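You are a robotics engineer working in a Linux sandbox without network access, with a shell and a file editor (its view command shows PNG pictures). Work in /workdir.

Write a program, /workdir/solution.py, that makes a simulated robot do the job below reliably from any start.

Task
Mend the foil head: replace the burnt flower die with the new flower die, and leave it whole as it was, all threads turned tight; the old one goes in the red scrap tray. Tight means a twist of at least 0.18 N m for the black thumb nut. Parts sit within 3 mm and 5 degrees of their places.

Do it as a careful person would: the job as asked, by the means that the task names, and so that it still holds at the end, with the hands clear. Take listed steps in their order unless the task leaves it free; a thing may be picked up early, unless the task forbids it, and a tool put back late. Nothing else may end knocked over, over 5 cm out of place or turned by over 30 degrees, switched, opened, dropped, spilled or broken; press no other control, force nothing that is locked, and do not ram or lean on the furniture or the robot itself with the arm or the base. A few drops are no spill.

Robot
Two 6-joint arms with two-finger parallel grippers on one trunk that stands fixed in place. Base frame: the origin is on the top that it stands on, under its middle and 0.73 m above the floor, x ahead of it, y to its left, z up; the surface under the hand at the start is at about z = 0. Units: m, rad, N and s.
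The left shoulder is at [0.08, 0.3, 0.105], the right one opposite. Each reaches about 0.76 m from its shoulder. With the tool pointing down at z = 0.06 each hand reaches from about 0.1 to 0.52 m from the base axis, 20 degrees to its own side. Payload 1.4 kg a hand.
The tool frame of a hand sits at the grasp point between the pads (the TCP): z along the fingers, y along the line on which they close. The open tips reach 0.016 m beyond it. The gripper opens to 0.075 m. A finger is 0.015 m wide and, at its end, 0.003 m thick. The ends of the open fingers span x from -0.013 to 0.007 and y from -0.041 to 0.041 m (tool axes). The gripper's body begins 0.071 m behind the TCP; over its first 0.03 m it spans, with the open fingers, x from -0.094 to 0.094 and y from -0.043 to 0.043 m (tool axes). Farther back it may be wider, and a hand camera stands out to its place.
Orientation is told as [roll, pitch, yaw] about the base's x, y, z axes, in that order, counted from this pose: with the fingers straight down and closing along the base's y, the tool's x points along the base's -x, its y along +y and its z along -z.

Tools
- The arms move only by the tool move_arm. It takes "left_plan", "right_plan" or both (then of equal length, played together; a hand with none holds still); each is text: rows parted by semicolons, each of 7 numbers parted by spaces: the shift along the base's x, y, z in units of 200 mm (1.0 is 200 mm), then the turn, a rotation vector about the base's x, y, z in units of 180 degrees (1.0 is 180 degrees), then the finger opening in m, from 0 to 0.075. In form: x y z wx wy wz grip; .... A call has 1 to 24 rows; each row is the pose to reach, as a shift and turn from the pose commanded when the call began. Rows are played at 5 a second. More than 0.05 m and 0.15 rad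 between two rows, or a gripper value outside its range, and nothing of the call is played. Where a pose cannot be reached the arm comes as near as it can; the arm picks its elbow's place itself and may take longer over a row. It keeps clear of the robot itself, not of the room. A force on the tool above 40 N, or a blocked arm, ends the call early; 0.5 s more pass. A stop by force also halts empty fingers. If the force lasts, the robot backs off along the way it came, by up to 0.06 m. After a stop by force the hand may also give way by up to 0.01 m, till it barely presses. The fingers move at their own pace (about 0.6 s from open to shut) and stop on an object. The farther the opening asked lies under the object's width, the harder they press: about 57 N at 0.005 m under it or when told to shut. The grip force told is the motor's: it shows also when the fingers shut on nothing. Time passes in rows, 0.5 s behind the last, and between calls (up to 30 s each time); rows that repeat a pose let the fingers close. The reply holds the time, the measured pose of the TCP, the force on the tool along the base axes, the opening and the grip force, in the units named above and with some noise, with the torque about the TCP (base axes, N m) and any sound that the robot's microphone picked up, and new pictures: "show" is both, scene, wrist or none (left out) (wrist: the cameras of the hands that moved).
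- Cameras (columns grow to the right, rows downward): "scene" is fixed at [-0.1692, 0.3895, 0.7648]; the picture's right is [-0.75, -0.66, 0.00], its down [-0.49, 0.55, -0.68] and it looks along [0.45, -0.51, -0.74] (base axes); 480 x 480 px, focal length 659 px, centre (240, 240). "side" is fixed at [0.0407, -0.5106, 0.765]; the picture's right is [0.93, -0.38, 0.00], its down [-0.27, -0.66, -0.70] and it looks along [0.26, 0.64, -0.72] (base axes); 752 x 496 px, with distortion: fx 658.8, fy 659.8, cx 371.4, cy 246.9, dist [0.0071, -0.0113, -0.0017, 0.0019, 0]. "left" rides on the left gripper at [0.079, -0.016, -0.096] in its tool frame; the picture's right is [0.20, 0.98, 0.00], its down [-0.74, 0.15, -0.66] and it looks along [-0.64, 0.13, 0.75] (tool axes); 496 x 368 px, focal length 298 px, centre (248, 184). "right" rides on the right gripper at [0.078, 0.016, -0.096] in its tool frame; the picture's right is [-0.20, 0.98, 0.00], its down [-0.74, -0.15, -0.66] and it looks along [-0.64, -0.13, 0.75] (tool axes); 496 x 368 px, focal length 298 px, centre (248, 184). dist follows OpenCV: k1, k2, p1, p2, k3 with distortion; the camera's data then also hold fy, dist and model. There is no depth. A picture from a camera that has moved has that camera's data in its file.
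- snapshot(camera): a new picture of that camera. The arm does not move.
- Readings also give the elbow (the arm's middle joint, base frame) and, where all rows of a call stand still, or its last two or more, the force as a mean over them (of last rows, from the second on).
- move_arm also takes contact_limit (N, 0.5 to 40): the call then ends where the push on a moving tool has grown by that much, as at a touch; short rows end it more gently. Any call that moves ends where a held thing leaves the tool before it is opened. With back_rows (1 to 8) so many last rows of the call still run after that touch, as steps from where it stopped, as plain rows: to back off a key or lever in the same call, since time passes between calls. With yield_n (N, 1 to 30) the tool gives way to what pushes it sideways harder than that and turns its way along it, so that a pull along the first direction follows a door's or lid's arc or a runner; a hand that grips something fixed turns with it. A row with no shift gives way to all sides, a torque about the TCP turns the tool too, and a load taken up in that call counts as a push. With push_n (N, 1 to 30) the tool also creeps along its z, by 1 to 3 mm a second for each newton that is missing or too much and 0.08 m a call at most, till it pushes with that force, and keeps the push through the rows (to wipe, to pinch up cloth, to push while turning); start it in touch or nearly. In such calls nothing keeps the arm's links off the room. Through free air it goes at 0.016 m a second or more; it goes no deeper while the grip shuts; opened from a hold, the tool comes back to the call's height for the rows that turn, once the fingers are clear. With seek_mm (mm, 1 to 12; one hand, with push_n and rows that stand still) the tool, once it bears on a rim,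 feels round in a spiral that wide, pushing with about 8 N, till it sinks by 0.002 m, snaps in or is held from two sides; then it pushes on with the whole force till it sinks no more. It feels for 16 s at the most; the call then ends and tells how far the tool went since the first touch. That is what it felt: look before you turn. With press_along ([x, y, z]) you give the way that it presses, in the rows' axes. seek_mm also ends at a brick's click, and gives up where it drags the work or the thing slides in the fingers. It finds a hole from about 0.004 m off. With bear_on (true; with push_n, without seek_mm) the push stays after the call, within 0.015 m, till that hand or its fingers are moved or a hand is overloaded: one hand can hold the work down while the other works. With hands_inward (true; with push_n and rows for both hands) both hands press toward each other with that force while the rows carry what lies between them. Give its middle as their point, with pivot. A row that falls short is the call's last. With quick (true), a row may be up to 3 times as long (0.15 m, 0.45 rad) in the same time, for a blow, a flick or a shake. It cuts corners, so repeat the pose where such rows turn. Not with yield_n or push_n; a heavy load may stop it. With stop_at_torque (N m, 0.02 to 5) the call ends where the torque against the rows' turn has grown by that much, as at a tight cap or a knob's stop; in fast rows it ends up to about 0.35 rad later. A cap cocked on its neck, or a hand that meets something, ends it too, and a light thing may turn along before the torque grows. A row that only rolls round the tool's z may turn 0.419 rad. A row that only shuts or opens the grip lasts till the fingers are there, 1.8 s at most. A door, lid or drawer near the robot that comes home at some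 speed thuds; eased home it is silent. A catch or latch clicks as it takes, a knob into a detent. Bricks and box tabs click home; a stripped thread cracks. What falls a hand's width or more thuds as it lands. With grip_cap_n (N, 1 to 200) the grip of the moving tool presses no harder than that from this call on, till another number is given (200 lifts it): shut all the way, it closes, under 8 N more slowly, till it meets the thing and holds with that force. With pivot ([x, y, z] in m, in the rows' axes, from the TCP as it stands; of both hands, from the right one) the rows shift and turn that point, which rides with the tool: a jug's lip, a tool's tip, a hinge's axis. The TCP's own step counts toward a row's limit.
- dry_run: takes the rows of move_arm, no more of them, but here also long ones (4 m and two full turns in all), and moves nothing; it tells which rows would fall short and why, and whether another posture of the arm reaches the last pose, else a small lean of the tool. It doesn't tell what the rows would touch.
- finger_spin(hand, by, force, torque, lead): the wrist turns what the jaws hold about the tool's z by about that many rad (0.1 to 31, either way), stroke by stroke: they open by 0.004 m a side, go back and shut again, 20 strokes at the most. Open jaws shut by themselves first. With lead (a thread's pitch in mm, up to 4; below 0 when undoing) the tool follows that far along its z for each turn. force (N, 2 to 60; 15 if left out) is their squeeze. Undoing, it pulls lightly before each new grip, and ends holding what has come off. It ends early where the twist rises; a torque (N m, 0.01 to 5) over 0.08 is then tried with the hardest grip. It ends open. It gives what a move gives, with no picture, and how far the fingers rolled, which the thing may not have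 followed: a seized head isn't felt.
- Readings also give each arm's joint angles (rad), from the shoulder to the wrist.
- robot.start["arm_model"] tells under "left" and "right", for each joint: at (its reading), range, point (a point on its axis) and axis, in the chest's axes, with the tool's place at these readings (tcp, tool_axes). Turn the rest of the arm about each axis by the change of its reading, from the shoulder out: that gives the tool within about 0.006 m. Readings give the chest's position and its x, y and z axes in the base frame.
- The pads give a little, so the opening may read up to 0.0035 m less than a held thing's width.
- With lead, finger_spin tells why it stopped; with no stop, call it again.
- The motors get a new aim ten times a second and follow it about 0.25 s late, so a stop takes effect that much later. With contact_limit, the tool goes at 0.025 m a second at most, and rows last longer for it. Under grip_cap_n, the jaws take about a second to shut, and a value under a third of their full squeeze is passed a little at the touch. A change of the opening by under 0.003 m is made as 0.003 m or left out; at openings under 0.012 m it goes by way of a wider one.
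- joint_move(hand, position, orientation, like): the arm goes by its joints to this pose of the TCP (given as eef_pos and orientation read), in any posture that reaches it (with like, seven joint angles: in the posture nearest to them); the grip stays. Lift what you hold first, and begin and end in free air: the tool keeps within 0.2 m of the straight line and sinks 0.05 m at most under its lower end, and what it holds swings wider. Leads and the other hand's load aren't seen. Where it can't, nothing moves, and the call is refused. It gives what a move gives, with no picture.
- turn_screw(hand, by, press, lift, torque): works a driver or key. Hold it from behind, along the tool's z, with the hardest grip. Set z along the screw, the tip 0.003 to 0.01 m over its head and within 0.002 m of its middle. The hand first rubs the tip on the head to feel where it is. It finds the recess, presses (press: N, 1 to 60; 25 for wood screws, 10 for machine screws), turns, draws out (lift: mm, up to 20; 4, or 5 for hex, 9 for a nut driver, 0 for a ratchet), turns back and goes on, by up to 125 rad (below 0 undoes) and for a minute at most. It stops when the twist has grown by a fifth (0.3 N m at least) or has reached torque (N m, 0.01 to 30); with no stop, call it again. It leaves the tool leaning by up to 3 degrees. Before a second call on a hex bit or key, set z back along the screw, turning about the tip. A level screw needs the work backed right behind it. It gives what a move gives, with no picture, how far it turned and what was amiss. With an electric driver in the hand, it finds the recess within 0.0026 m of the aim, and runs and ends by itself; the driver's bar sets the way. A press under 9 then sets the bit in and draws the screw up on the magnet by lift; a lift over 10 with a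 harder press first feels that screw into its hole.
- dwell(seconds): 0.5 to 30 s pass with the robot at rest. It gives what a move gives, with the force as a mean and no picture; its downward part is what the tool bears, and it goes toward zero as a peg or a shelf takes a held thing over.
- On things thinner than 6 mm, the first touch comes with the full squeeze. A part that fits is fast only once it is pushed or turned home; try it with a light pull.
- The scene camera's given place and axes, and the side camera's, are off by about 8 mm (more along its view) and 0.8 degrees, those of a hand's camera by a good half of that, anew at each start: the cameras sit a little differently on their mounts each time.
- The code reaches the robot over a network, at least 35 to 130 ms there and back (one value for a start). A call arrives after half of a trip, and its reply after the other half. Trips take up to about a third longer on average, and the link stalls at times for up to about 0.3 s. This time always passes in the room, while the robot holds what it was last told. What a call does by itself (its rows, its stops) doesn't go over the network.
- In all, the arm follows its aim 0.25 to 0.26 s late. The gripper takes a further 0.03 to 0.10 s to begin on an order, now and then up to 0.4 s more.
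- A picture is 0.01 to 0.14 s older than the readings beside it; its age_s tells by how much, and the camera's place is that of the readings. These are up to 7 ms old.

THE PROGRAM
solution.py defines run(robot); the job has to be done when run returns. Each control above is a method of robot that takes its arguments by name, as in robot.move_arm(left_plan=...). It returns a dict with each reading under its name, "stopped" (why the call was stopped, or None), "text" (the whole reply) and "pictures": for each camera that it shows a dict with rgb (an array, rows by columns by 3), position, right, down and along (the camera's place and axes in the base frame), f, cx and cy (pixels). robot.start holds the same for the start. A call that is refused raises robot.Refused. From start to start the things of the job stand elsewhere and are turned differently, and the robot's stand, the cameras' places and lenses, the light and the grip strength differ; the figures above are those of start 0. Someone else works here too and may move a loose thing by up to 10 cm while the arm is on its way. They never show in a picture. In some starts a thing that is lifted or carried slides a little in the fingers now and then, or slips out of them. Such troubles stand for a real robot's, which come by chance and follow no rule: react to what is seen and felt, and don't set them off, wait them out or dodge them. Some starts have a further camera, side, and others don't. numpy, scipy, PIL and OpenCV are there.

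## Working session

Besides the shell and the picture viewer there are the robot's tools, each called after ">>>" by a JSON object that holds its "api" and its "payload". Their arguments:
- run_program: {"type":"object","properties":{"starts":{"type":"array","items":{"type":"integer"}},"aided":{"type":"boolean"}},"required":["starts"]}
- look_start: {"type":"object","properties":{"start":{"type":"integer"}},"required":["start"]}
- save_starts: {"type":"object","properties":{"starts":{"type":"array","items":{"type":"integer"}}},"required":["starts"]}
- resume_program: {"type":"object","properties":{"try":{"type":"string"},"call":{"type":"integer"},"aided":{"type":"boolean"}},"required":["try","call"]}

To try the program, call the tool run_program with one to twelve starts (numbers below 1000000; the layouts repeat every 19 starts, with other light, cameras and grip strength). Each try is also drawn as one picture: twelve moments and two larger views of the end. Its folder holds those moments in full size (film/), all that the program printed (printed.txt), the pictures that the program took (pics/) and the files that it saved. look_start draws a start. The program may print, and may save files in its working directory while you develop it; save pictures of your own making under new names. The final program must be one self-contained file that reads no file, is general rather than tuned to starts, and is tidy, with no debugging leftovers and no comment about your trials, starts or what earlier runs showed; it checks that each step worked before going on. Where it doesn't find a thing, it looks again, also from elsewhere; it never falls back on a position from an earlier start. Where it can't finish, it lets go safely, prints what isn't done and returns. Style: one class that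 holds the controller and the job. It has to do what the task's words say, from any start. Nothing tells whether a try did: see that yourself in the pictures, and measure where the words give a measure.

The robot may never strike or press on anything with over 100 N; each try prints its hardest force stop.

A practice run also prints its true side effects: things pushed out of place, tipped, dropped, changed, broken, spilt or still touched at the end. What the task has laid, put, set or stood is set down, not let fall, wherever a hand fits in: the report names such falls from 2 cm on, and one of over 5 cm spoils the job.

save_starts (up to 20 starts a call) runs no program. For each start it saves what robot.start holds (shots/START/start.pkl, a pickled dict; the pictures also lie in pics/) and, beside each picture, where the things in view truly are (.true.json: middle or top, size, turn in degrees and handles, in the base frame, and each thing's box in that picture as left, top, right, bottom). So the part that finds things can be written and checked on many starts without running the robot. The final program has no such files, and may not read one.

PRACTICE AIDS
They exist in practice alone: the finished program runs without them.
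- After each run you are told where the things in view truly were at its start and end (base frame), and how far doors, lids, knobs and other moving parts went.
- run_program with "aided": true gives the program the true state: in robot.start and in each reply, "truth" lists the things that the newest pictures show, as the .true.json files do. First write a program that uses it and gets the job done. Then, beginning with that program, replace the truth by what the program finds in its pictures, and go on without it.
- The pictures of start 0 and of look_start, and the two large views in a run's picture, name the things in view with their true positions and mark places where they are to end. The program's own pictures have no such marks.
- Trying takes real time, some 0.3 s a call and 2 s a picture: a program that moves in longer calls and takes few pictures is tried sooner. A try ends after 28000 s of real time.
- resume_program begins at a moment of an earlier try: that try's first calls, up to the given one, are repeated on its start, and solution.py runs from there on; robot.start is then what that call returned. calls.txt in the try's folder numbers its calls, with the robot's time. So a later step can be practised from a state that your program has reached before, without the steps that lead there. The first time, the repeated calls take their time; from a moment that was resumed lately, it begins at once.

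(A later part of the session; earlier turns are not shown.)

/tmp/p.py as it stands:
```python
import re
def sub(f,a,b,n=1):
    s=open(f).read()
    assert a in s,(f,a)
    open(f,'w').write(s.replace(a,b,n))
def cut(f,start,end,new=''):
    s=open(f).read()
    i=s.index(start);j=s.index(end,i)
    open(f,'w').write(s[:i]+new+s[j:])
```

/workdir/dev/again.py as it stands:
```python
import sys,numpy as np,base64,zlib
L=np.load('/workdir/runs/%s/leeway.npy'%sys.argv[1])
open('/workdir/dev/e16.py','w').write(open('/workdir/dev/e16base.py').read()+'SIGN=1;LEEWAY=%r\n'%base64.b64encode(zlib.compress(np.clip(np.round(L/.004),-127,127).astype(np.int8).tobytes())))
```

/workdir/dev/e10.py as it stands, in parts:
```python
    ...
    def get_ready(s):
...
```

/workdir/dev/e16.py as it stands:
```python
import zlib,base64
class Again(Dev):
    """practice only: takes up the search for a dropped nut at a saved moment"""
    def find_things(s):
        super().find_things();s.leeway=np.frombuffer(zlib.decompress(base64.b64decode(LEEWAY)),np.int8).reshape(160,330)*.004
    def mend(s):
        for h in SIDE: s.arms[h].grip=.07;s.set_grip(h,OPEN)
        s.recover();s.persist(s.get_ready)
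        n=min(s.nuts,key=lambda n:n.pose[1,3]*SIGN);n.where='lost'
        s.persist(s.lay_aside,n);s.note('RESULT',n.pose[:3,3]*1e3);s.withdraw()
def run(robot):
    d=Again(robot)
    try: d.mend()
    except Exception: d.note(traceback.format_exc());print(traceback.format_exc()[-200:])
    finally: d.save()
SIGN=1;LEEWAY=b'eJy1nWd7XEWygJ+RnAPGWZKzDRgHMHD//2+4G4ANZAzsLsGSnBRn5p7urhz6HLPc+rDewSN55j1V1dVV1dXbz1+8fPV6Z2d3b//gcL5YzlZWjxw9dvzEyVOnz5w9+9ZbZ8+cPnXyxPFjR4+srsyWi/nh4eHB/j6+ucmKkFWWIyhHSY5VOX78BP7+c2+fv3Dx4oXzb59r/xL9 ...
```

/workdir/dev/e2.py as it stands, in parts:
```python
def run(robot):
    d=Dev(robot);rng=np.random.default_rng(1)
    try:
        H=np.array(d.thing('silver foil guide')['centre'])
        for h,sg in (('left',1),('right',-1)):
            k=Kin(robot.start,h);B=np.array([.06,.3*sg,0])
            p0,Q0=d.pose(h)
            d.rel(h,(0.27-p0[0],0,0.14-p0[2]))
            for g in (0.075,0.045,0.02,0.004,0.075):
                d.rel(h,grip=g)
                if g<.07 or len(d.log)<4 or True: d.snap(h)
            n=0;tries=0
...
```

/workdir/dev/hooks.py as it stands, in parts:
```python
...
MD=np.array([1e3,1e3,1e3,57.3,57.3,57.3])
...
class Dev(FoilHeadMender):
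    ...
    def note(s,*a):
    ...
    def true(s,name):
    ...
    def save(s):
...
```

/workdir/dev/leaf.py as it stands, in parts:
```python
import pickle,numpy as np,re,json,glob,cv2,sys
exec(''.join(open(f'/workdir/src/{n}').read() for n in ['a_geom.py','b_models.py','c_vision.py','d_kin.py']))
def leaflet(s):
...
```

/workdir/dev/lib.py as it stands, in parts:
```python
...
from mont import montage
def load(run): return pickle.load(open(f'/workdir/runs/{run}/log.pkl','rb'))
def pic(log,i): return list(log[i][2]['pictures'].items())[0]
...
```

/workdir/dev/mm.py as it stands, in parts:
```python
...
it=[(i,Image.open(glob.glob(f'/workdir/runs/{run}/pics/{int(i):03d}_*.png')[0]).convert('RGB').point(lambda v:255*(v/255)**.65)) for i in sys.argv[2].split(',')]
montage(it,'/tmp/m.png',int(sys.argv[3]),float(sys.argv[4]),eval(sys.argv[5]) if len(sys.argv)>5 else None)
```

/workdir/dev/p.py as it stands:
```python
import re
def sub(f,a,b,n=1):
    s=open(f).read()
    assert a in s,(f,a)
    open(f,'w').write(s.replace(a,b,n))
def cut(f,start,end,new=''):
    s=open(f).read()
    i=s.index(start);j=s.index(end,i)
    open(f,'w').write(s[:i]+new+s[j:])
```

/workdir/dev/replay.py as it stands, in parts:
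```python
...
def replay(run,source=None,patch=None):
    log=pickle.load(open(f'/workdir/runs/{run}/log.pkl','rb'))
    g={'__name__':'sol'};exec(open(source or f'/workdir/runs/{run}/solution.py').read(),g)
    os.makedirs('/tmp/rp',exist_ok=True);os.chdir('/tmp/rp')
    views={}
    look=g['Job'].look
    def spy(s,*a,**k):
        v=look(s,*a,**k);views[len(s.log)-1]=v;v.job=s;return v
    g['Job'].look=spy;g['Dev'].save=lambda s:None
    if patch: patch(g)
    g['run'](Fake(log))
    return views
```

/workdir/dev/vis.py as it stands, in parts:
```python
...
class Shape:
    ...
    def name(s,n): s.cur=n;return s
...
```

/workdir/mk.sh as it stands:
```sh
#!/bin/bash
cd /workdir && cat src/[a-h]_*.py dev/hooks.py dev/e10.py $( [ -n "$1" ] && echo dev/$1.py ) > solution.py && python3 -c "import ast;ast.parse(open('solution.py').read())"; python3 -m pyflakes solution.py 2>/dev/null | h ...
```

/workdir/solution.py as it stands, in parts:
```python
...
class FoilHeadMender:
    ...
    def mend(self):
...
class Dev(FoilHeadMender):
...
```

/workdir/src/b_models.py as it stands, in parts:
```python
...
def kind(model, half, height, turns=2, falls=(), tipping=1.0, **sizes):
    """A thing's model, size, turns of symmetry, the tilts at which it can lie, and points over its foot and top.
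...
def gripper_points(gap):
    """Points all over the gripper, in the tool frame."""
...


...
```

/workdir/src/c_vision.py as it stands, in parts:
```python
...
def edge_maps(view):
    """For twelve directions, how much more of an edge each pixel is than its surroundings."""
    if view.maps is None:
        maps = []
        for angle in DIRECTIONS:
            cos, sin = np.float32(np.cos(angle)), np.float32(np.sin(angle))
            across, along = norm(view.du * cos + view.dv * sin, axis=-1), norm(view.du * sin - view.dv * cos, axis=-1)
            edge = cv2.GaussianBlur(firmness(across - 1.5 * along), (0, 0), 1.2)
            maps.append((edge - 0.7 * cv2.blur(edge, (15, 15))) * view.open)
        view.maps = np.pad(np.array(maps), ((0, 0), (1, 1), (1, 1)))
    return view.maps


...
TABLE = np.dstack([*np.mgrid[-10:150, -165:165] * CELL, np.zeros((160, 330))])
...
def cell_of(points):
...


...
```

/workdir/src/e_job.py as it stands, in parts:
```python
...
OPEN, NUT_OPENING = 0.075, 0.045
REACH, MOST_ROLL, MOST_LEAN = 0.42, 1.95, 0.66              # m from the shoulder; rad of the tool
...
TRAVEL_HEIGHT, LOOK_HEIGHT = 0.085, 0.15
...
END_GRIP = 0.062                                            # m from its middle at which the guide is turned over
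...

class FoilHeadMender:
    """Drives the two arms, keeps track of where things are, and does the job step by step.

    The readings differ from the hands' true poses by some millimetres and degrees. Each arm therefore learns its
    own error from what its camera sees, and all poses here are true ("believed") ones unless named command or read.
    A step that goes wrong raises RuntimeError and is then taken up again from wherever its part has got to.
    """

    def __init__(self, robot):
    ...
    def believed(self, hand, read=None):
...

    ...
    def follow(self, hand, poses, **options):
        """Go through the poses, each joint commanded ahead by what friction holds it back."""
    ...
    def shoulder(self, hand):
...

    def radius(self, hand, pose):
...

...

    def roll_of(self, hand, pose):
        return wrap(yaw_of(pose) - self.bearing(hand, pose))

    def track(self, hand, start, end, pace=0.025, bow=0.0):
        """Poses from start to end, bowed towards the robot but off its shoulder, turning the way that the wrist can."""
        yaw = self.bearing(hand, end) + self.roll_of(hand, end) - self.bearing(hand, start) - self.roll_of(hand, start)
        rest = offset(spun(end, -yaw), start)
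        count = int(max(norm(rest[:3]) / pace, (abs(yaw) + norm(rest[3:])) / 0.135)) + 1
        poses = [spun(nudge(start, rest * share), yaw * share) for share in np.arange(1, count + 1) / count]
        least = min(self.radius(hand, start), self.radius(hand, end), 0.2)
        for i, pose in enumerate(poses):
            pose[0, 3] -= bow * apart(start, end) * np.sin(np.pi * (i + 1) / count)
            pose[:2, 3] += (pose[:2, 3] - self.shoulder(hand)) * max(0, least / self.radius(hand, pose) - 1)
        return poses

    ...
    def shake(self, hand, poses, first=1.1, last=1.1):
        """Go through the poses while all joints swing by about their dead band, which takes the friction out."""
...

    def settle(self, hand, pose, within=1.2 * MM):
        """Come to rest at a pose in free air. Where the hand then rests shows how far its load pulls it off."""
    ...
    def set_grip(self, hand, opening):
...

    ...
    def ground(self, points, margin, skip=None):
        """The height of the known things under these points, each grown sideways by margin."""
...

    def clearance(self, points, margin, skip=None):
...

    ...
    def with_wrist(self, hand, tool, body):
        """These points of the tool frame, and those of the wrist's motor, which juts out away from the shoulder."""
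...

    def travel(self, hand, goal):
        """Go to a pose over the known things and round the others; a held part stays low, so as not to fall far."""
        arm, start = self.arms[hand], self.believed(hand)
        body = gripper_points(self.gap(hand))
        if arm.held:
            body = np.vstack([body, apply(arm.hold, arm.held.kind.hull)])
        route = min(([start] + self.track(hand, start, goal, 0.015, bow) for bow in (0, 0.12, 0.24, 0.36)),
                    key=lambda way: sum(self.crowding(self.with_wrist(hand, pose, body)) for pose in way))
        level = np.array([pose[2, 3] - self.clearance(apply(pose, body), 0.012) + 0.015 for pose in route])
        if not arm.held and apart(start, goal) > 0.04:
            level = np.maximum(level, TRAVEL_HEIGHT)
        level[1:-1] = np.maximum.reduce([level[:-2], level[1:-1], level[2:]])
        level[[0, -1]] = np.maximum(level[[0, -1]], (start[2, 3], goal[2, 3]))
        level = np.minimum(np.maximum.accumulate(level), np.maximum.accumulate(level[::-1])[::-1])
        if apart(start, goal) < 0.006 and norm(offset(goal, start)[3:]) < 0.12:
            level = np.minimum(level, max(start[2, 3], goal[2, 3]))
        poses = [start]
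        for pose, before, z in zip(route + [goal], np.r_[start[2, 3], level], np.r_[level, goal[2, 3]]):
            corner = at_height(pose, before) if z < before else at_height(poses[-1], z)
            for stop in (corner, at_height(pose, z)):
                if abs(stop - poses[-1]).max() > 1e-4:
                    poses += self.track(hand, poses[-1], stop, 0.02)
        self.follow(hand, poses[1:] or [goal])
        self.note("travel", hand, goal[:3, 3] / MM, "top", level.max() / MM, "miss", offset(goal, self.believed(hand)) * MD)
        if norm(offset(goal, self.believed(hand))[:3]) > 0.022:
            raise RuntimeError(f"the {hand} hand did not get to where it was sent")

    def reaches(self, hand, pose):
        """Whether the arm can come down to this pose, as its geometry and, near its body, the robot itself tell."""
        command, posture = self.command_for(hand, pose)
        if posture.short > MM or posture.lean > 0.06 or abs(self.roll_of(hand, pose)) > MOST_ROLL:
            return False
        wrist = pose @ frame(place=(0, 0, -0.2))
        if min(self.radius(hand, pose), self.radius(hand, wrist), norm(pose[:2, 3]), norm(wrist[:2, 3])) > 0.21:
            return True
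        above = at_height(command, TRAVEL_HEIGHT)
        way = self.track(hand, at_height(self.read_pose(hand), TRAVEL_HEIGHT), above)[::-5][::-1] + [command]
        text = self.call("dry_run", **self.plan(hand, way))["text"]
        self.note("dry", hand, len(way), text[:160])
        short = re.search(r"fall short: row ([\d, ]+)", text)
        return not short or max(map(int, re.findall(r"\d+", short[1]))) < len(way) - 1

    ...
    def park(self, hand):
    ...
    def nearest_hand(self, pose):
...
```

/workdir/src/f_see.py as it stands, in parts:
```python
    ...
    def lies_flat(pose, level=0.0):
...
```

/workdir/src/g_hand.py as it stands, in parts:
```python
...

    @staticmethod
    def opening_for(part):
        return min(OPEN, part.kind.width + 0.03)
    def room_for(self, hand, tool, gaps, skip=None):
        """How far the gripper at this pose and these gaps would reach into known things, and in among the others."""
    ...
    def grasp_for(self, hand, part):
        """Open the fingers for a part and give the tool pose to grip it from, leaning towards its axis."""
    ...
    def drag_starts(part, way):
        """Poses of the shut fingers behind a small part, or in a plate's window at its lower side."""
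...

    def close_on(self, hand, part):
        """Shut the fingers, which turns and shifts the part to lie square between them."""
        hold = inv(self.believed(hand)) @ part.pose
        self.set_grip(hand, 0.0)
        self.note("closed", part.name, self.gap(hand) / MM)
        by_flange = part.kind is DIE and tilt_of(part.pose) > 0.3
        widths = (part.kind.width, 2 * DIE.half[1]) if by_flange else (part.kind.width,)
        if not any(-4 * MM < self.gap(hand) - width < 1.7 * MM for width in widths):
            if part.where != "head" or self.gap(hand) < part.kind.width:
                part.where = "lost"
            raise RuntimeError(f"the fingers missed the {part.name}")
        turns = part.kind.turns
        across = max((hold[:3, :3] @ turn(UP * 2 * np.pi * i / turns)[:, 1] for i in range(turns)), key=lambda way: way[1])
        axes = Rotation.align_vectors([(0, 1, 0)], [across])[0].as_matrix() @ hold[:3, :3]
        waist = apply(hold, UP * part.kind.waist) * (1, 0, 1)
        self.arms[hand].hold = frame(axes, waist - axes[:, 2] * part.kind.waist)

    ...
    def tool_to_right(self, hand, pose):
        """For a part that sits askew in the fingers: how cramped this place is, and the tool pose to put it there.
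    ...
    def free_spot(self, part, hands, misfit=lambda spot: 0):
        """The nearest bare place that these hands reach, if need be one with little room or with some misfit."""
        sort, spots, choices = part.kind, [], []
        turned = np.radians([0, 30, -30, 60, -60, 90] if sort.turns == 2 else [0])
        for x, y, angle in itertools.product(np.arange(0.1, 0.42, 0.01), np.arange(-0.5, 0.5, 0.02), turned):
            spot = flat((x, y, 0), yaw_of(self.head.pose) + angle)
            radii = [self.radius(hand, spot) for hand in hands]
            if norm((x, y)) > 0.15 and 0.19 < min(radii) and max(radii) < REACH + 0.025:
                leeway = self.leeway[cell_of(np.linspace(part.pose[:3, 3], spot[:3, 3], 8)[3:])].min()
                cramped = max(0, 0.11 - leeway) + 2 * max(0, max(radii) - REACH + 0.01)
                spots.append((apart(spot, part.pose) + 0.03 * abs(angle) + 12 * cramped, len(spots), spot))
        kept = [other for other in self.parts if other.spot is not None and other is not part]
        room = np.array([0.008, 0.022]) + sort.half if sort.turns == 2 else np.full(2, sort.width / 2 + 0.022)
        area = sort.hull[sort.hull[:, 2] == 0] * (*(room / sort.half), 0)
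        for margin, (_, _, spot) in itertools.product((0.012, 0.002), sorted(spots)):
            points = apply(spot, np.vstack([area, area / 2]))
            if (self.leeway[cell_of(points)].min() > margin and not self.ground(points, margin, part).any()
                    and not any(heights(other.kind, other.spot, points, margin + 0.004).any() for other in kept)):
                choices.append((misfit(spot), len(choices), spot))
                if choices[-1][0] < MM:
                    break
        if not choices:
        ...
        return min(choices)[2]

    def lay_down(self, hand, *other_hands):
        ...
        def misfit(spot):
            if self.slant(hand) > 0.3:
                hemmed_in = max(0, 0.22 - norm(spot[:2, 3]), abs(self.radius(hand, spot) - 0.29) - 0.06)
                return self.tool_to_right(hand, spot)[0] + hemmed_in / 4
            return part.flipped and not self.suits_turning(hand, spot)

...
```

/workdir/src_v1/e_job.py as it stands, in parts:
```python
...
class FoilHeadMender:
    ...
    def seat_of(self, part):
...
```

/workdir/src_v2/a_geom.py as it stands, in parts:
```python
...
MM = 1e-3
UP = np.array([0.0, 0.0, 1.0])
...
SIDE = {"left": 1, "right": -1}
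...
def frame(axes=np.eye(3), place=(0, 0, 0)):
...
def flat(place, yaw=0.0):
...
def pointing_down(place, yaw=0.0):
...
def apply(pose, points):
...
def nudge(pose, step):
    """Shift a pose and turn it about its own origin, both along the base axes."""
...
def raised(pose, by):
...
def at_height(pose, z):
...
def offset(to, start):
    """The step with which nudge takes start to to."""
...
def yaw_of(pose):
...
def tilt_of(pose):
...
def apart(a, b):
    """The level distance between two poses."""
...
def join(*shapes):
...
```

```bash
cd /workdir/src && cp -r ../src ../src_v3 && python3 - <<'E'
import sys; sys.path.insert(0,'../dev')
from p import *
# route: keep off the post, and try straight if the bowed way falls short
sub('e_job.py','''        """Poses from start to end, bowed towards the robot but off its shoulder, turning the way that the wrist can."""''',
'''        """Poses from start to end, bowed towards the robot but off its body, turning the way that the wrist can."""''')
sub('e_job.py','''        least = min(self.radius(hand, start), self.radius(hand, end), 0.2)
        for i, pose in enumerate(poses):
            pose[0, 3] -= bow * apart(start, end) * np.sin(np.pi * (i + 1) / count)
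            pose[:2, 3] += (pose[:2, 3] - self.shoulder(hand)) * max(0, least / self.radius(hand, pose) - 1)
''','''        off_shoulder = min(self.radius(hand, start), self.radius(hand, end), 0.2)
        off_trunk = min(norm(start[:2, 3]), norm(end[:2, 3]), 0.2)
        for i, pose in enumerate(poses):
            bowed = pose[0, 3] - bow * apart(start, end) * np.sin(np.pi * (i + 1) / count)
            pose[0, 3] = max(bowed, np.sqrt(max(0, off_trunk ** 2 - pose[1, 3] ** 2)))
            pose[:2, 3] += (pose[:2, 3] - self.shoulder(hand)) * max(0, off_shoulder / self.radius(hand, pose) - 1)
''')
cut('e_job.py','    def travel(self, hand, goal):','    def reaches(','''    def route(self, hand, goal, bows):
        """Poses that lead over the known things and round the others; a held part stays low, so as not to fall far."""
        arm, start = self.arms[hand], self.believed(hand)
        body = gripper_points(self.gap(hand))
        if arm.held:
            body = np.vstack([body, apply(arm.hold, arm.held.kind.hull)])
        ways = {bow: [start] + self.track(hand, start, goal, 0.015, bow) for bow in bows}
        way = ways[min(bows, key=lambda bow: 0.03 * bow + sum(self.crowding(self.with_wrist(hand, pose, body))
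                                                              for pose in ways[bow]))]
        level = np.array([pose[2, 3] - self.clearance(apply(pose, body), 0.012) + 0.015 for pose in way])
        if not arm.held and apart(start, goal) > 0.04:
            level = np.maximum(level, TRAVEL_HEIGHT)
        level[1:-1] = np.maximum.reduce([level[:-2], level[1:-1], level[2:]])
        level[[0, -1]] = np.maximum(level[[0, -1]], (start[2, 3], goal[2, 3]))
        level = np.minimum(np.maximum.accumulate(level), np.maximum.accumulate(level[::-1])[::-1])
        if apart(start, goal) < 0.006 and norm(offset(goal, start)[3:]) < 0.12:
            level = np.minimum(level, max(start[2, 3], goal[2, 3]))
        poses = [start]
        for pose, before, z in zip(way + [goal], np.r_[start[2, 3], level], np.r_[level, goal[2, 3]]):
            corner = at_height(pose, before) if z < before else at_height(poses[-1], z)
            for stop in (corner, at_height(pose, z)):
                if abs(stop - poses[-1]).max() > 1e-4:
                    poses += self.track(hand, poses[-1], stop, 0.02)
        return poses[1:] or [goal]

    def travel(self, hand, goal):
        """Go to a pose. Where the robot's own body bars the way, go on from there bowed away from it."""
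        for bows in ((0, 0.12, 0.24, 0.36), (-0.12, -0.24)):
            self.follow(hand, self.route(hand, goal, bows))
            self.note("travel", hand, goal[:3, 3] / MM, "bows", bows[0], "miss", offset(goal, self.believed(hand)) * MD)
            if norm(offset(goal, self.believed(hand))[:3]) < 0.022:
                return
            if "robot's body" not in self.reading["text"]:
                break
        raise RuntimeError(f"the {hand} hand did not get to where it was sent")

''')
sub('e_job.py','0.03 * bow + sum(self.crowding(self.with_wrist(hand, pose, body))\n                                                              for pose in ways[bow]))]',
 '0.03 * abs(bow) + sum(self.crowding(self.with_wrist(hand, pose, body))\n                                                                   for pose in ways[bow]))]')
sub('e_job.py','''    def roll_of(self, hand, pose):''','''    def awkward(self, hand, pose):
        """How far a place lies outside the band in which the hand has room to work all round it."""
        return max(0, 0.23 - norm(pose[:2, 3]), abs(self.radius(hand, pose) - 0.295) - 0.06)

    def roll_of(self, hand, pose):''')
# spots
sub('g_hand.py','''                cramped = max(0, 0.11 - leeway) + 2 * max(0, max(radii) - REACH + 0.01)
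''','''                cramped = (max(0, 0.11 - leeway) + 2 * max(0, max(radii) - REACH + 0.01)
                           + 0.4 * max(self.awkward(hand, spot) for hand in hands))
''')
sub('g_hand.py','''                hemmed_in = max(0, 0.22 - norm(spot[:2, 3]), abs(self.radius(hand, spot) - 0.29) - 0.06)
                return self.tool_to_right(hand, spot)[0] + hemmed_in / 4
''','''                return self.tool_to_right(hand, spot)[0] + self.awkward(hand, spot) / 4
''')
# dragging a plate by its end
cut('g_hand.py','    @staticmethod\n    def drag_starts','    def close_on(','''    def drag_starts(self, part, way):
        """Tool poses and gaps: shut fingers behind a small part or in a plate's window, open ones round a plate's end."""
        sort, pose = part.kind, part.pose
        if sort.falls:
            behind, yaw = apply(pose, UP * sort.height / 2) - way * (sort.width / 2 + 0.013), np.arctan2(way[1], way[0])
            return [(pointing_down((*behind[:2], 0.022), yaw + i * np.pi / 2), 0.0) for i in range(4)]
        low = -np.clip(5 * pose[2, 1], -1, 1) * (sort.window - 7 * MM)
        starts = [(pointing_down((*apply(pose, (side * (0.013 - sort.window), low, 0))[:2], 0.018),
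                                 yaw_of(pose) + (side < 0) * np.pi), 0.0) for side in (1, -1)]
        return starts + [(pointing_down(apply(pose, (x, 0, sort.grip)), yaw_of(pose) + yaw), OPEN)
                         for x in (END_GRIP, -END_GRIP) for yaw in (0, np.pi) if self.lies_flat(pose)]

    def drag_out(self, hand, part):
        """Push or draw a part that cannot be gripped out into the open."""
        hull, options = apply(part.pose, part.kind.hull), []
        for angle, far in itertools.product(yaw_of(part.pose) + np.arange(16) * np.pi / 8, (0.05, 0.09, 0.13)):
            way = np.array([np.cos(angle), np.sin(angle), 0])
            path = [way * length for length in np.linspace(0, far, 7)]
            blocked = [np.mean(self.ground(hull + step, 0, part) > hull[:, 2] + 5 * MM) for step in path]
            cost = (10 * (max(blocked) - blocked[0]) + 30 * self.crowding(hull + path[-1]) + 3 * far
                    + 3 * np.mean(self.ground(hull + path[-1], 0.022, part) > 0)
                    + 6 * self.awkward(hand, frame(place=part.pose[:3, 3] + path[-1])))
            for start, gap in self.drag_starts(part, way):
                tools = [frame(start[:3, :3], start[:3, 3] + step) for step in path[::2]]
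                lift, crowding = np.max([self.room_for(hand, tool, gap, part) for tool in tools], axis=0)
                if lift < (5 * MM if gap else max(8 * MM, hull[:, 2].mean() - 5 * MM)) and crowding < 0.035:
                    options.append((cost + 30 * (lift + crowding) + 0.1 * abs(self.roll_of(hand, start)), len(options),
                                    gap, raised(tools[0], lift), raised(tools[-1], lift)))
        for _, _, gap, start, end in sorted(options)[:60]:
            if self.reaches(hand, start) and self.reaches(hand, end):
                self.note("DRAG", part.name, start[:3, 3] / MM, end[:3, 3] / MM, gap)
                self.set_grip(hand, gap)
                self.travel(hand, raised(start, 0.06))
                self.settle(hand, raised(start, 0.05), 2 * MM)
                self.shake(hand, [raised(start, z) for z in np.linspace(0.045, 0, 11)])
                self.set_grip(hand, 0.0)
                self.shake(hand, self.track(hand, start, end, 4 * MM), 0.7, 0.7)
                part.pose = nudge(part.pose, 0.8 * offset(end, start))
                return

''')
# memory
sub('c_vision.py','maps.append((edge - 0.7 * cv2.blur(edge, (15, 15))) * view.open)','maps.append(np.rint(127 * (edge - 0.7 * cv2.blur(edge, (15, 15))) * view.open).astype(np.int8))')
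E
grep -n "END_GRIP =" *.py; grep -n "top \|\"travel\"" ../dev/leaf.py ../dev/ev.sh | head; cat ../dev/leaf.py; cat ../dev/ev.sh
```

```text
e_job.py:8:END_GRIP = 0.062                                            # m from its middle at which the guide is turned over
import pickle,numpy as np,re,json,glob,cv2,sys
exec(''.join(open(f'/workdir/src/{n}').read() for n in ['a_geom.py','b_models.py','c_vision.py','d_kin.py']))
def leaflet(s):
    for f in glob.glob(f'/workdir/shots/{s%19}/pics/*.true.json'):
        j=json.load(open(f))
        l=[t for t in (j if isinstance(j,list) else j.get('things',[])) if 'head leaflet' in t['name']]
        if l: return flat((*l[0]['centre'][:2],0),np.radians(l[0]['yaw']+90))
MOT=np.array(list(itertools.product((0,50,103),(-32,0,32),(-32,32))))*MM
def dist(L,P,slope=.65):
    p=apply(inv(L),P);z=np.clip(p[:,2],0,.265)
    dx=(-.0965+slope*z-p[:,0])*.84;dy=abs(p[:,1])-.21;dz=p[:,2]-.265
    d=np.c_[dx,dy,dz];return np.where(d.max(1)>0,norm(np.maximum(d,0),axis=1),d.max(1))
if __name__=='__main__':
  for run in sorted(sum((glob.glob('/workdir/runs/'+a) for a in sys.argv[1:]),[])):
    log=pickle.load(open(run+'/log.pkl','rb'));L=leaflet(int(run.split('start')[-1]));r=log[0][2];ev=[]
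    for n,(c,k,o) in enumerate(log):
        if c=='move_arm':
            h='left' if 'left_plan' in k else 'right'
            T0=frame(Rotation.from_euler('xyz',r[h+'_orientation']).as_matrix()@FINGERS_DOWN,r[h+'_eef_pos'])
            best=(9,)
            for row in k[h+'_plan'].split(';')[::2]:
                row=np.array(row.split(),float);T=nudge(T0,row[:6]*ROW_UNITS);T[0,3]-=.006
                w=apply(T,(-.045,0,-.166));b=np.arctan2(w[1]-.3*SIDE[h],w[0]-.06)
                best=min(best,(dist(L,apply(flat(w,b),MOT)).min(),n,'motor',h,tuple((T[:3,3]*1e3).round().astype(int).tolist())),(dist(L,apply(T,gripper_points(o[h+'_finger_gap']))).min(),n,'hand',h,tuple((T[:3,3]*1e3).round().astype(int).tolist())))
            if n>6: ev.append(best)
        if 'left_eef_pos' in o: r=o
    print(run.split('/')[-1],[('%.0f'%(e[0]*1e3),*e[1:]) for e in sorted(ev)[:2]])
#!/bin/bash
grep -E "STEP|DROP|DRAG|LANDED|RESULT|grasp_for|TROUBLE|examined|truth|  ! |Trace|Error" /workdir/runs/$1/notes.txt | grep -v "slipped out" | sed -E 's/move_arm //; s/ +/ /g' | cut -c1-${2:-130} | awk '{k=$0; sub(/^[0-9]+ /,"",k); if(k!=p) print; p=k}'
```

```bash
cd /workdir/src && python3 - <<'E'
import sys; sys.path.insert(0,'../dev')
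from p import *
cut('e_job.py','''        arm, start = self.arms[hand], self.believed(hand)
        body = gripper_points(self.gap(hand))''','        level = np.array([pose[2, 3]','''        def crowded(bow):
            way = self.track(hand, start, goal, 0.015, bow)
            return 0.03 * bow + sum(self.crowding(self.with_wrist(hand, pose, body)) for pose in way)

        arm, start, body = self.arms[hand], self.believed(hand), gripper_points(self.gap(hand))
        if arm.held:
            body = np.vstack([body, apply(arm.hold, arm.held.kind.hull)])
        way = [start] + self.track(hand, start, goal, 0.015, min(bows, key=crowded))
''')
sub('e_job.py','(-0.12, -0.24)):','(-0.12,)):')
sub('e_job.py','# m from its middle at which the guide is turned over','# m from its middle at which a plate is held by its end')
E
cd .. && cat > dev/spots.py <<'E'
import pickle,glob,json,os,sys
from PIL import Image
def load(src):
    g={};exec(''.join(open(f).read()+'\n' for f in sorted(glob.glob(f'/workdir/{src}/[a-h]_*.py'))),g);return g
import numpy as np,cv2
runs={}
for r in sorted(glob.glob('/workdir/runs/0[34]*/leeway.npy')):
    d=os.path.dirname(r);runs[int(d.split('start')[-1])%19]=d
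def truth(l):
    out={}
    for f in glob.glob(f'/workdir/shots/{l}/pics/*.true.json'):
        j=json.load(open(f))
        for t in (j if isinstance(j,list) else j.get('things',[])):
            if 'centre' in t: out[t['name']]=t
    return out
tiles=[]
for l,d in sorted(runs.items()):
    start=pickle.load(open(d+'/log.pkl','rb'))[0][2];L=np.load(d+'/leeway.npy');T=truth(l)
    im=np.dstack([np.clip(128-L*1500,0,255)*(L<0),np.clip(40+L*600,0,120)*(L>0),(abs(L)<.005)*255]).astype(np.uint8)
    im=np.ascontiguousarray(cv2.resize(im[::-1,::-1],None,fx=1.3,fy=1.3,interpolation=0))
    for src,col in (('src_v3',(120,120,255)),('src',(255,255,0))):
        g=load(src);M=g['FoilHeadMender'];M.note=lambda *a:None
        class R: pass
        R.start=start;m=M(R);m.leeway=L
        P=lambda n:g['flat']((*T[n]['centre'][:2],0),np.radians(T[n]['yaw']))
        def find():
            m.head.pose,m.tray.pose,m.new_die.pose=P('silver foil guide'),P('red scrap tray'),P('new flower die')
            for t in (m.head,m.tray,m.new_die): t.where='loose'
            for p in m.stack: p.pose,p.where=m.seat_of(p),'head'
        m.find_things=find
        for a in m.arms.values(): a.mount=1
        m.get_ready()
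        def box(k,pose,c):
            s=k.half;Q=g['apply'](pose,[(a*s[0],b*s[1],0) for a,b in((1,1),(1,-1),(-1,-1),(-1,1))])
            cv2.polylines(im,[np.c_[(164-Q[:,1]/.004)*1.3,(149-Q[:,0]/.004)*1.3].astype(np.int32)],True,c)
        for t in (m.head,m.tray,m.new_die): box(t.kind,t.pose,(255,255,255))
        for p in m.parts:
            if p.spot is not None: box(p.kind,p.spot,col)
        if src=='src': print(l,os.path.basename(d),[(p.name[-5:],(p.spot[:2,3]*100).round().astype(int).tolist(),round(100*m.awkward(m.nearest_hand(p.pose),p.spot)),round(100*L[g['cell_of'](p.spot[:3,3])])) for p in m.parts if p.spot is not None])
    cv2.putText(im,str(l),(5,20),0,.6,(255,255,255),2);tiles.append(im[:,30:-30])
while len(tiles)%4: tiles.append(tiles[0]*0)
Image.fromarray(np.vstack([np.hstack(tiles[i:i+4]) for i in range(0,len(tiles),4)])).save('/tmp/m.png')
E
python3 dev/spots.py
```

```text
0 040_start114 [('frame', [21, 6], 1, 16), ('guide', [28, 38], 0, 14), ('b nut', [17, -8], 4, 13), ('b nut', [22, -14], 1, 15)]
1 036_start77 [('frame', [31, -24], 0, 17), ('guide', [17, -2], 6, 12), ('b nut', [33, 14], 0, 16), ('b nut', [23, -20], 4, 14)]
2 042_start135 [('frame', [31, -30], 0, 12), ('guide', [17, -8], 4, 13), ('b nut', [21, -42], 4, 11), ('b nut', [39, -34], 0, 8)]
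3 036_start79 [('t die', [22, -2], 1, 18), ('frame', [30, -30], 0, 13), ('guide', [17, -12], 2, 11), ('b nut', [13, 10], 7, 11), ('b nut', [24, -38], 4, 9)]
4 038_start99 [('frame', [21, 12], 0, 13), ('guide', [30, 0], 3, 12), ('b nut', [34, 38], 0, 8), ('b nut', [18, -8], 4, 15)]
5 036_start81 [('frame', [21, -2], 2, 16), ('guide', [35, 20], 0, 14), ('b nut', [39, 28], 0, 14), ('b nut', [31, -14], 0, 11)]
6 036_start82 [('t die', [21, -4], 2, 17), ('frame', [38, -26], 0, 11), ('guide', [21, -18], 4, 12), ('b nut', [26, -38], 2, 11), ('b nut', [13, -10], 7, 10)]
7 036_start83 [('frame', [21, 2], 2, 17), ('guide', [31, 24], 0, 15), ('b nut', [39, 32], 0, 12), ('b nut', [31, -14], 0, 15)]
8 038_start84 [('frame', [30, -26], 0, 14), ('guide', [16, -10], 4, 13), ('b nut', [14, 8], 7, 11), ('b nut', [39, -34], 0, 10)]
9 040_start123 [('t die', [17, -8], 4, 13), ('frame', [36, -28], 0, 13), ('guide', [26, -34], 3, 11), ('b nut', [35, -6], 2, 12), ('b nut', [17, 0], 6, 12)]
10 036_start86 [('frame', [36, 10], 1, 11), ('guide', [37, 30], 0, 11), ('b nut', [17, 10], 3, 12), ('b nut', [28, -14], 0, 20)]
11 033_start68 [('frame', [21, 10], 0, 16), ('guide', [30, 40], 0, 13), ('b nut', [21, -4], 2, 16), ('b nut', [31, -14], 0, 15)]
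12 035_start69 [('frame', [36, -14], 0, 10), ('guide', [30, -30], 0, 13), ('b nut', [17, -10], 3, 12), ('b nut', [17, -2], 6, 12)]
13 040_start108 [('frame', [21, 0], 2, 16), ('guide', [26, 44], 0, 8), ('b nut', [13, -10], 7, 11), ('b nut', [34, 36], 0, 9)]
14 035_start71 [('t die', [17, -8], 4, 13), ('frame', [36, -14], 0, 12), ('guide', [38, -30], 0, 11), ('b nut', [20, 4], 3, 15), ('b nut', [25, -38], 3, 9)]
15 040_start91 [('frame', [21, 2], 2, 16), ('guide', [30, 24], 0, 11), ('b nut', [24, 38], 4, 10), ('b nut', [27, -14], 0, 14)]
16 040_start111 [('frame', [29, 20], 0, 14), ('guide', [31, 30], 0, 14), ('b nut', [17, 12], 2, 12), ('b nut', [29, -24], 0, 17)]
17 040_start93 [('frame', [16, -8], 5, 12), ('guide', [14, 10], 6, 11), ('b nut', [36, 32], 0, 14), ('b nut', [27, -20], 0, 8)]
18 042_start132 [('frame', [33, 20], 0, 12), ('guide', [38, 30], 0, 13), ('b nut', [17, -8], 4, 12), ('b nut', [17, 0], 6, 12)]
```

View /tmp/m.png

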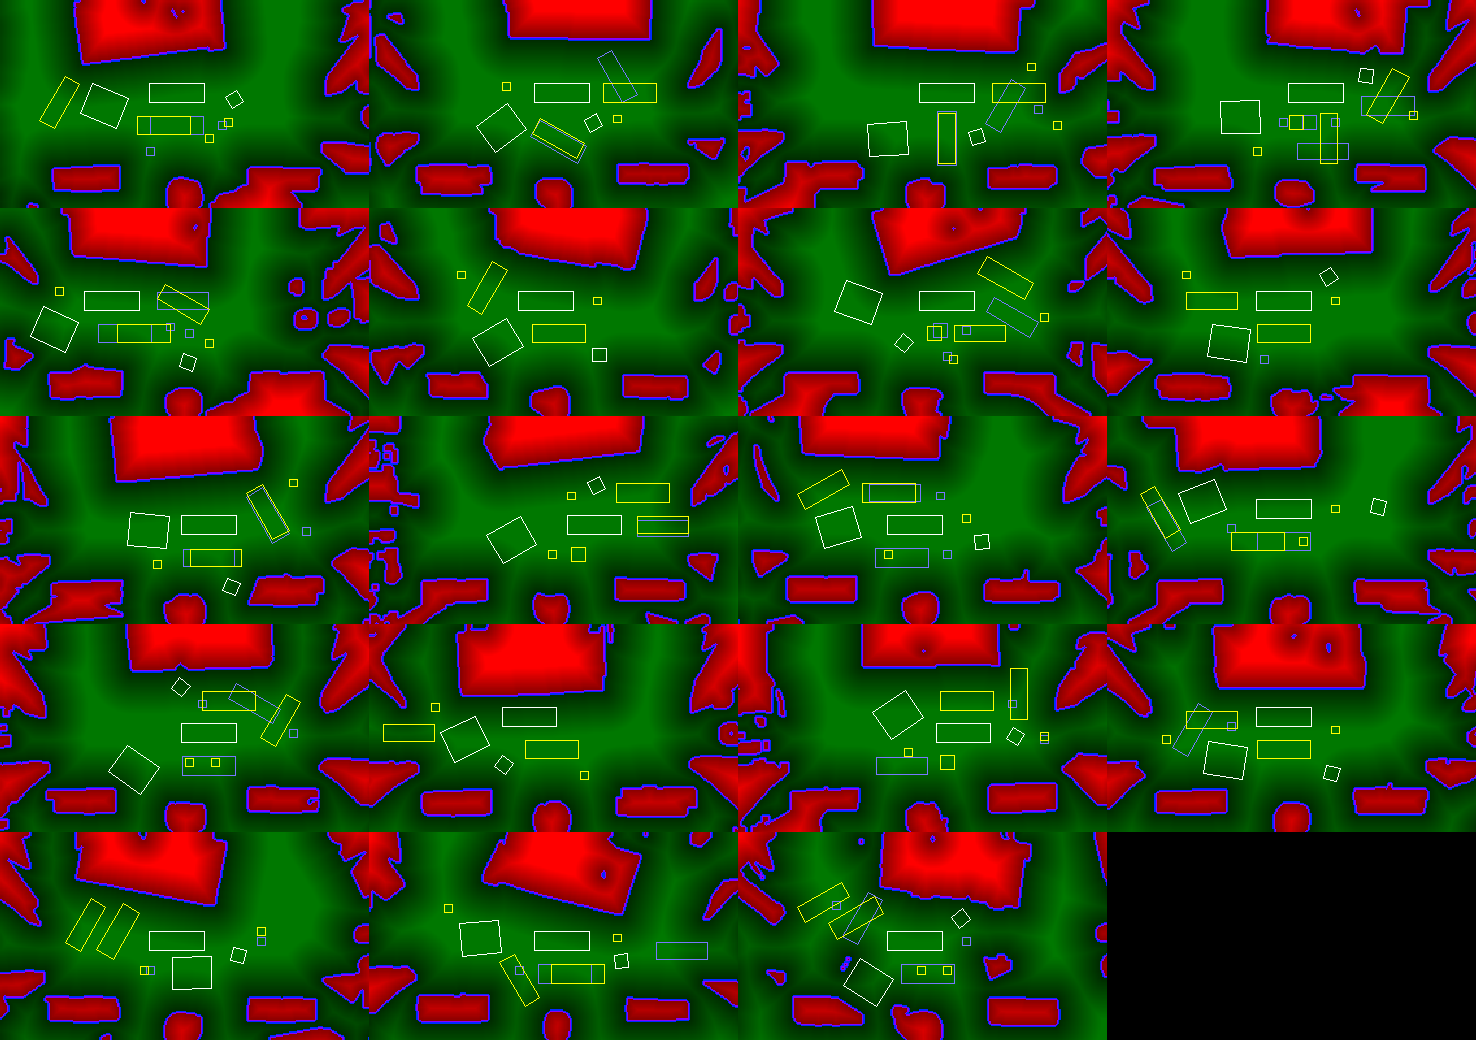

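```bash
cd /workdir && cat > dev/mkstate.py <<'E'
"""usage: mkstate.py RUN CALL STEPINDEX -> dev/e19.py, which goes on from that call with the state the program had"""
import pickle,os,sys,zlib,base64,numpy as np
run,N,step=sys.argv[1],int(sys.argv[2]),int(sys.argv[3])
log=pickle.load(open(f'/workdir/runs/{run}/log.pkl','rb'))
class Stop(BaseException): pass
class Fake:
    class Refused(Exception): pass
    def __init__(s): s.i=0;s.start=log[0][2]
    def __getattr__(s,name):
        def f(**k):
            if s.i==N: raise Stop
            s.i+=1;assert log[s.i][0]==name,(s.i,name,log[s.i][0]);return log[s.i][2]
        return f
g={'__name__':'sol'};exec(open(f'/workdir/runs/{run}/solution.py').read(),g)
os.makedirs('/tmp/rp',exist_ok=True);os.chdir('/tmp/rp')
d=g['Dev'](Fake())
try: d.mend()
except Stop: pass
T=[d.head,d.tray,*d.parts]
st=dict(things=[{k:getattr(t,k) for k in('pose','where','spot','gripped','tried','flipped')} for t in T],leeway=d.leeway.astype(np.float16),
  arms={h:{k:v for k,v in vars(a).items() if k!='held'} for h,a in d.arms.items()},held={h:[t is a.held for t in T].index(True) if a.held else None for h,a in d.arms.items()})
open('/workdir/dev/e19.py','w').write('''import zlib,base64
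def run(robot):
    st=pickle.loads(zlib.decompress(base64.b64decode(STATE)))
    d=Dev(robot);T=[d.head,d.tray,*d.parts];d.leeway=st['leeway'].astype(float)
    for t,v in zip(T,st['things']): vars(t).update(v)
    for h,a in d.arms.items(): vars(a).update(st['arms'][h]);a.held=None if st['held'][h] is None else T[st['held'][h]]
    persist=d.persist;n=[0]
    def some(step,*part):
        n[0]+=1
        if n[0]-1==%d: d.note('STEP',step.__name__);persist(step,*part)
    d.persist=some
    try: d.mend()
    except Exception: d.note(traceback.format_exc());print(traceback.format_exc()[-200:])
    finally: d.save()
STATE=%r
'''%(step,base64.b64encode(zlib.compress(pickle.dumps(st)))))
print([(t.name,t.where) for t in T])
E
time python3 dev/mkstate.py 042_start135 338 7 && ./mk.sh e19 && sed -n '338,340p' runs/042_start135/calls.txt
```

```text
[('foil head', 'loose'), ('scrap tray', 'loose'), ('new die', 'head'), ('burnt die', 'tray'), ('die frame', 'loose'), ('foil guide', 'loose'), ('first thumb nut', 'loose'), ('second thumb nut', 'loose')]
338 779.1 s move_arm
339 779.2 s snapshot
340 781.0 s move_arm
real	0m36.880s
user	0m37.196s
sys	0m0.204s
```

>>> {"api": "resume_program", "payload": {"try": "042_start135", "call": 338}}

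```text
start 135: the program ran to its end; ended at 949 s after 68 calls; force stops 0; side effects: none; picture: runs/043_start135/film.png
truly, at the start (base frame, m): new flower die middle [0.174, -0.173, 0.016], turned -73.0 degrees; black die frame middle [0.31, -0.08, 0.029], turned -90.0 degrees; silver foil guide middle [0.31, -0.08, 0.04], turned -90.0 degrees; black thumb nut middle [0.31, -0.016, 0.055], turned -90.0 degrees; black thumb nut middle [0.31, -0.144, 0.055], turned -90.0 degrees; burnt flower die middle [0.31, -0.08, 0.032], turned -90.0 degrees; scrap top [0.167, 0.102, 0.004], turned -86.0 degrees; foil head leaflet middle [0.545, -0.065, 0.133], turned -91.0 degrees; red scrap tray middle [0.167, 0.102, 0.015], turned -86.0 degrees; white mouth seal middle [0.35, -0.645, 0.006], turned 90.0 degrees; orange shoulder ring middle [0.255, -0.665, 0.007], turned 90.0 degrees
truly, at the end (base frame, m): new flower die middle [0.31, -0.08, 0.032], turned -90.0 degrees; black die frame middle [0.31, -0.08, 0.029], turned -90.0 degrees; silver foil guide middle [0.274, -0.257, 0.006], turned 150.0 degrees; black thumb nut middle [0.257, -0.355, 0.011], turned -121.0 degrees; black thumb nut middle [0.216, -0.413, 0.011], turned -133.0 degrees; burnt flower die middle [0.166, 0.1, 0.02], turned 5.0 degrees; scrap top [0.167, 0.102, 0.004], turned -86.0 degrees; red scrap tray middle [0.167, 0.102, 0.015], turned -86.0 degrees; white mouth seal middle [0.35, -0.645, 0.006], turned 90.0 degrees; orange shoulder ring middle [0.255, -0.665, 0.007], turned 90.0 degrees; foil head leaflet middle [0.545, -0.065, 0.133], turned -91.0 degrees; silvered glass liner middle [0.365, -0.74, 0.078], turned 90.0 degrees; black liner cushion middle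 [0.255, -0.755, 0.01], turned 90.0 degrees
Mishap: the die frame is not where it was.
Mishap: the die frame lay where the right hand could not grip it.
Done: the head is whole with the new die, both nuts are tight, and the burnt die is in the tray.
```

```bash
cd /workdir && cut -c1-170 runs/043_start135/notes.txt | grep -v "fall short\|truth" | head -70
```

```text
0 STEP build_in
1 dry right 2 every row is in reach
2 travel right [160.2 -62.0 73.0] bows 0 miss [-0.7 1.2 -1.1 0.3 -0.0 0.4]
3 part die frame 0.167 0.132 191 [-12.3 -14.9 -4.2 -1.2 0.1 -7.2]
3 TROUBLE the die frame is not where it was
6 travel right [250.0 -330.0 150.0] bows 0 miss [-1.6 0.8 0.7 -0.1 -0.3 -0.3]
7 travel right [148.6 -89.7 120.0] bows 0 miss [0.7 -0.5 -0.1 0.2 -0.6 0.1]
9 travel right [181.8 -82.9 120.0] bows 0 miss [0.3 0.1 -0.2 0.2 -0.3 0.5]
11 travel right [131.7 -61.2 120.0] bows 0 miss [-0.2 -0.1 -0.2 0.1 0.0 -0.8]
12 head right 0.753 579 [-1.1 1.4 1.4 -0.3 0.4 -0.4]
12 head right 0.859 216 [0.3 0.7 1.9 -0.8 0.6 -0.3]
12 head right 0.759 729 [-1.5 -2.8 2.6 0.5 0.5 0.6]
12 examined die frame 263 4 1.02 3 [66.4 -59.7 5.3] 1.35
19 dry right 2 every row is in reach
19 DRAG die frame [124.1 -37.1 18.0] [186.5 -101.9 18.0] 0.075
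20 travel right [124.1 -37.1 78.0] bows 0 miss [0.5 1.6 -0.3 0.3 -0.1 0.4]
21 settle right [0.1 0.3 0.6 -0.0 -0.1 0.2]
25 TROUBLE the die frame lay where the right hand could not grip it
28 travel right [250.0 -330.0 150.0] bows 0 miss [-2.5 1.2 -0.0 0.3 -0.1 0.0]
29 travel right [117.5 -108.5 120.0] bows 0 miss [0.5 0.9 0.3 0.2 -0.4 0.2]
31 travel right [145.1 -119.1 120.0] bows 0 miss [-0.4 -0.6 -0.8 -0.1 0.1 0.7]
33 travel right [117.5 -108.5 120.0] bows 0 miss [-0.1 -0.3 -0.8 -0.2 0.0 -0.6]
34 head right 0.78 549 [-0.9 1.2 0.7 -0.3 0.0 -0.6]
34 head right 0.949 70 [-0.7 0.6 -1.8 -0.1 -0.5 -0.2]
34 head right 0.763 688 [-0.7 -0.9 -0.1 0.2 -0.0 0.2]
34 examined die frame 12 17 1.24 3 [129.7 -113.5 2.9] 0.481
35 dry right 2 every row is in reach
36 travel right [129.7 -113.5 73.0] bows 0 miss [0.8 1.7 -0.3 0.3 -0.4 0.3]
37 part die frame 0.855 0.855 211 [0.6 0.7 2.5 0.0 0.7 -0.1]
38 dry right 2 every row is in reach
39 travel right [130.4 -112.8 43.0] bows 0 miss [1.7 2.4 0.2 0.7 -0.5 0.0]
40 part die frame 0.812 0.812 211 [0.1 0.5 2.1 0.9 0.9 0.0]
41 dry right 2 every row is in reach
42 travel right [130.5 -112.4 40.0] bows 0 miss [1.1 1.4 -0.4 0.3 -0.1 0.1]
44 settle right [0.3 0.4 0.9 0.1 -0.0 0.2]
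45 part die frame 0.804 0.804 210 [-0.6 -0.0 1.2 0.7 0.8 0.1]
46 grasp [-0.7 -2.2 0.8 -0.2 0.1 -0.2]
47 closed die frame 57.7
49 hold die frame 0.816 170 [-0.2 0.2 -1.2 -0.5 0.4 -0.3] [-1.6 0.2 17.7]
50 travel right [311.8 -85.2 90.2] bows 0 miss [0.8 1.5 -0.3 0.4 -0.3 0.3]
51 hold die frame 0.846 170 [-0.1 -0.0 0.0 -0.3 -0.1 0.0] [-1.7 0.2 17.7]
52 settle right [-1.2 0.5 -2.5 -0.3 1.0 0.1]
53 settle right [0.8 0.7 3.0 0.3 -0.3 -0.1]
54 settle right [-1.1 -1.0 -2.3 -0.4 0.3 -0.2]
55 settle right [-0.9 -1.3 -1.2 -0.3 0.3 0.1]
56 hold die frame 0.849 170 [-0.0 -0.1 0.0 -0.0 -0.2 0.0] [-1.7 0.1 17.8]
57 pressed 0 54.5 [0.0 0.1 -0.8]
58 pressed 0 45.8 [-0.6 -0.5 -1.2]
59 pressed 0 38 [-0.2 -0.1 -2.0]
60 pressed 0 29.8 [-0.2 0.5 -2.1]
61 pressed 0 26.3 [0.3 0.3 0.8]
66 head right 0.766 469 [0.4 0.2 -0.5 0.1 0.2 0.1]
66 seated die frame 0.934 [-0.2 -0.4 0.5 -0.1 0.8 0.1]
68 travel right [250.0 -330.0 150.0] bows 0 miss [0.0 0.2 1.6 0.1 -0.2 0.2]
```

```bash
cd /workdir && python3 - <<'E'
s=open('dev/e19.py').read()
i=s.index("    persist=d.persist");j=s.index("STATE=")
body='''    out=open('map.txt','w');d.note=lambda *a:None;d.set_grip=lambda *a:None
    for t in (d.frame,d.guide,*d.nuts,d.tray): t.where='lost'
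    for h in SIDE: d.park(h)
    d.leeway=np.maximum(d.leeway,(TABLE[...,0]>.2)*.1)
    class Drag(Exception): pass
    def no(*a,**k): raise Drag
    d.travel=no
    for part in (d.nuts[0],d.new_die):
      print(part.name,'y=',*['%3d'%(y*100) for y in YS],file=out)
      for x in (.05,.07,.09,.11,.13,.15,.17,.19,.21,.46,.5,.53):
        row=[]
        for y in YS:
            part.pose,part.where=flat((x,y,0),.3),'loose'
            if d.leeway[cell_of(part.pose[:3,3])]<.012: row.append('  #');continue
            try: g=d.grasp_for(d.nearest_hand(part.pose),part);row.append('%3d'%np.degrees(np.pi-tilt_of(g)))
            except Drag: row.append('  d')
            except RuntimeError: row.append('  X')
        part.where='lost'
        print('%.2f'%x,*row,file=out,flush=True)
YS=(0,-.04,-.08,-.12,-.16,-.2,-.24,-.3,-.38,-.45,-.52)
'''
open('dev/e20.py','w').write(s[:i]+body+s[j:])
E
./mk.sh e20
```

```text
(no output)
```

>>> {"api": "resume_program", "payload": {"try": "042_start135", "call": 338}}

```text
start 135: the program ran to its end; ended at 960 s after 1536 calls; force stops 0; side effects: none; picture: runs/044_start135/film.png
truly, at the start (base frame, m): new flower die middle [0.174, -0.173, 0.016], turned -73.0 degrees; black die frame middle [0.31, -0.08, 0.029], turned -90.0 degrees; silver foil guide middle [0.31, -0.08, 0.04], turned -90.0 degrees; black thumb nut middle [0.31, -0.016, 0.055], turned -90.0 degrees; black thumb nut middle [0.31, -0.144, 0.055], turned -90.0 degrees; burnt flower die middle [0.31, -0.08, 0.032], turned -90.0 degrees; scrap top [0.167, 0.102, 0.004], turned -86.0 degrees; foil head leaflet middle [0.545, -0.065, 0.133], turned -91.0 degrees; red scrap tray middle [0.167, 0.102, 0.015], turned -86.0 degrees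; white mouth seal middle [0.35, -0.645, 0.006], turned 90.0 degrees; orange shoulder ring middle [0.255, -0.665, 0.007], turned 90.0 degrees
truly, at the end (base frame, m): new flower die middle [0.31, -0.08, 0.032], turned -90.0 degrees; black die frame middle [0.067, -0.065, 0.005], turned -157.0 degrees; silver foil guide middle [0.274, -0.257, 0.006], turned 150.0 degrees; black thumb nut middle [0.257, -0.355, 0.011], turned -121.0 degrees; black thumb nut middle [0.216, -0.413, 0.011], turned -133.0 degrees; burnt flower die middle [0.166, 0.1, 0.02], turned 5.0 degrees; scrap top [0.167, 0.102, 0.004], turned -86.0 degrees; red scrap tray middle [0.167, 0.102, 0.015], turned -86.0 degrees; white mouth seal middle [0.35, -0.645, 0.006], turned 90.0 degrees; orange shoulder ring middle [0.255, -0.665, 0.007], turned 90.0 degrees; foil head leaflet middle [0.545, -0.065, 0.133], turned -91.0 degrees; silvered glass liner middle [0.365, -0.74, 0.078], turned 90.0 degrees
```

```bash
cd /workdir && cat runs/044_start135/map.txt
```

```text
first thumb nut y=   0  -4  -8 -12 -16 -20 -24 -30 -38 -45 -52
0.05   #  37   0   0   0   #   #   #   #   0   0
0.07   0  18   0   0   0   #   #   #   #   0   #
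0.09   0   0   0   0   0   #   #   #   #   0   #
0.11   0   0   0   0   0   0   X   X   X   0   #
0.13   0   0   0   0   0   0  18  37  18   0   #
0.15   0   0   0   0   0   0   0  18   0   0   #
0.17   0   0   0   0   0   0   0   0   0   0   0
0.19   0   0   0   0   0   0   0   0   0   0   0
0.21   0   0   0   0   0   0   0   0   0   0   0
0.46   0   0   0   0   0   0   0   0   0   0   0
0.50  18   0   0   0   0   0   0   0   0   0   0
0.53  37  18  18  18   0   0   0   0   0   0  18
new die y=   0  -4  -8 -12 -16 -20 -24 -30 -38 -45 -52
0.05   #   X  18   0   X   #   #   #   #   0   0
0.07   0   0   0   0   d   #   #   #   #  18   #
0.09   0   0   0   0   0   #   #   #   #   0   #
0.11   0   0   0   0   0   0   0   X   X   0   #
0.13   0   0   0   0   0   0  18   X   0   0   #
0.15   0   0   0   0   0   0  18  37   0   0   #
0.17   0   0   0   0   0   0  18  18   0   0   0
0.19   0   0   0   0   0   0   0   0   0   0   0
0.21   0   0   0   0   0   0   0   0   0   0   0
0.46  18   0   0   0   0   0   0   0   0   0   0
0.50  18   0   0   0   0   0   0   0   0   0   0
0.53  37  18  18  18  18   0   0   0   0   0  18
```

```bash
cd /workdir && ./mk.sh e12 && tail -2 solution.py
```

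```text
    finally:
        import resource;d.note("peak MB",resource.getrusage(resource.RUSAGE_SELF).ru_maxrss//1024);d.save()
```

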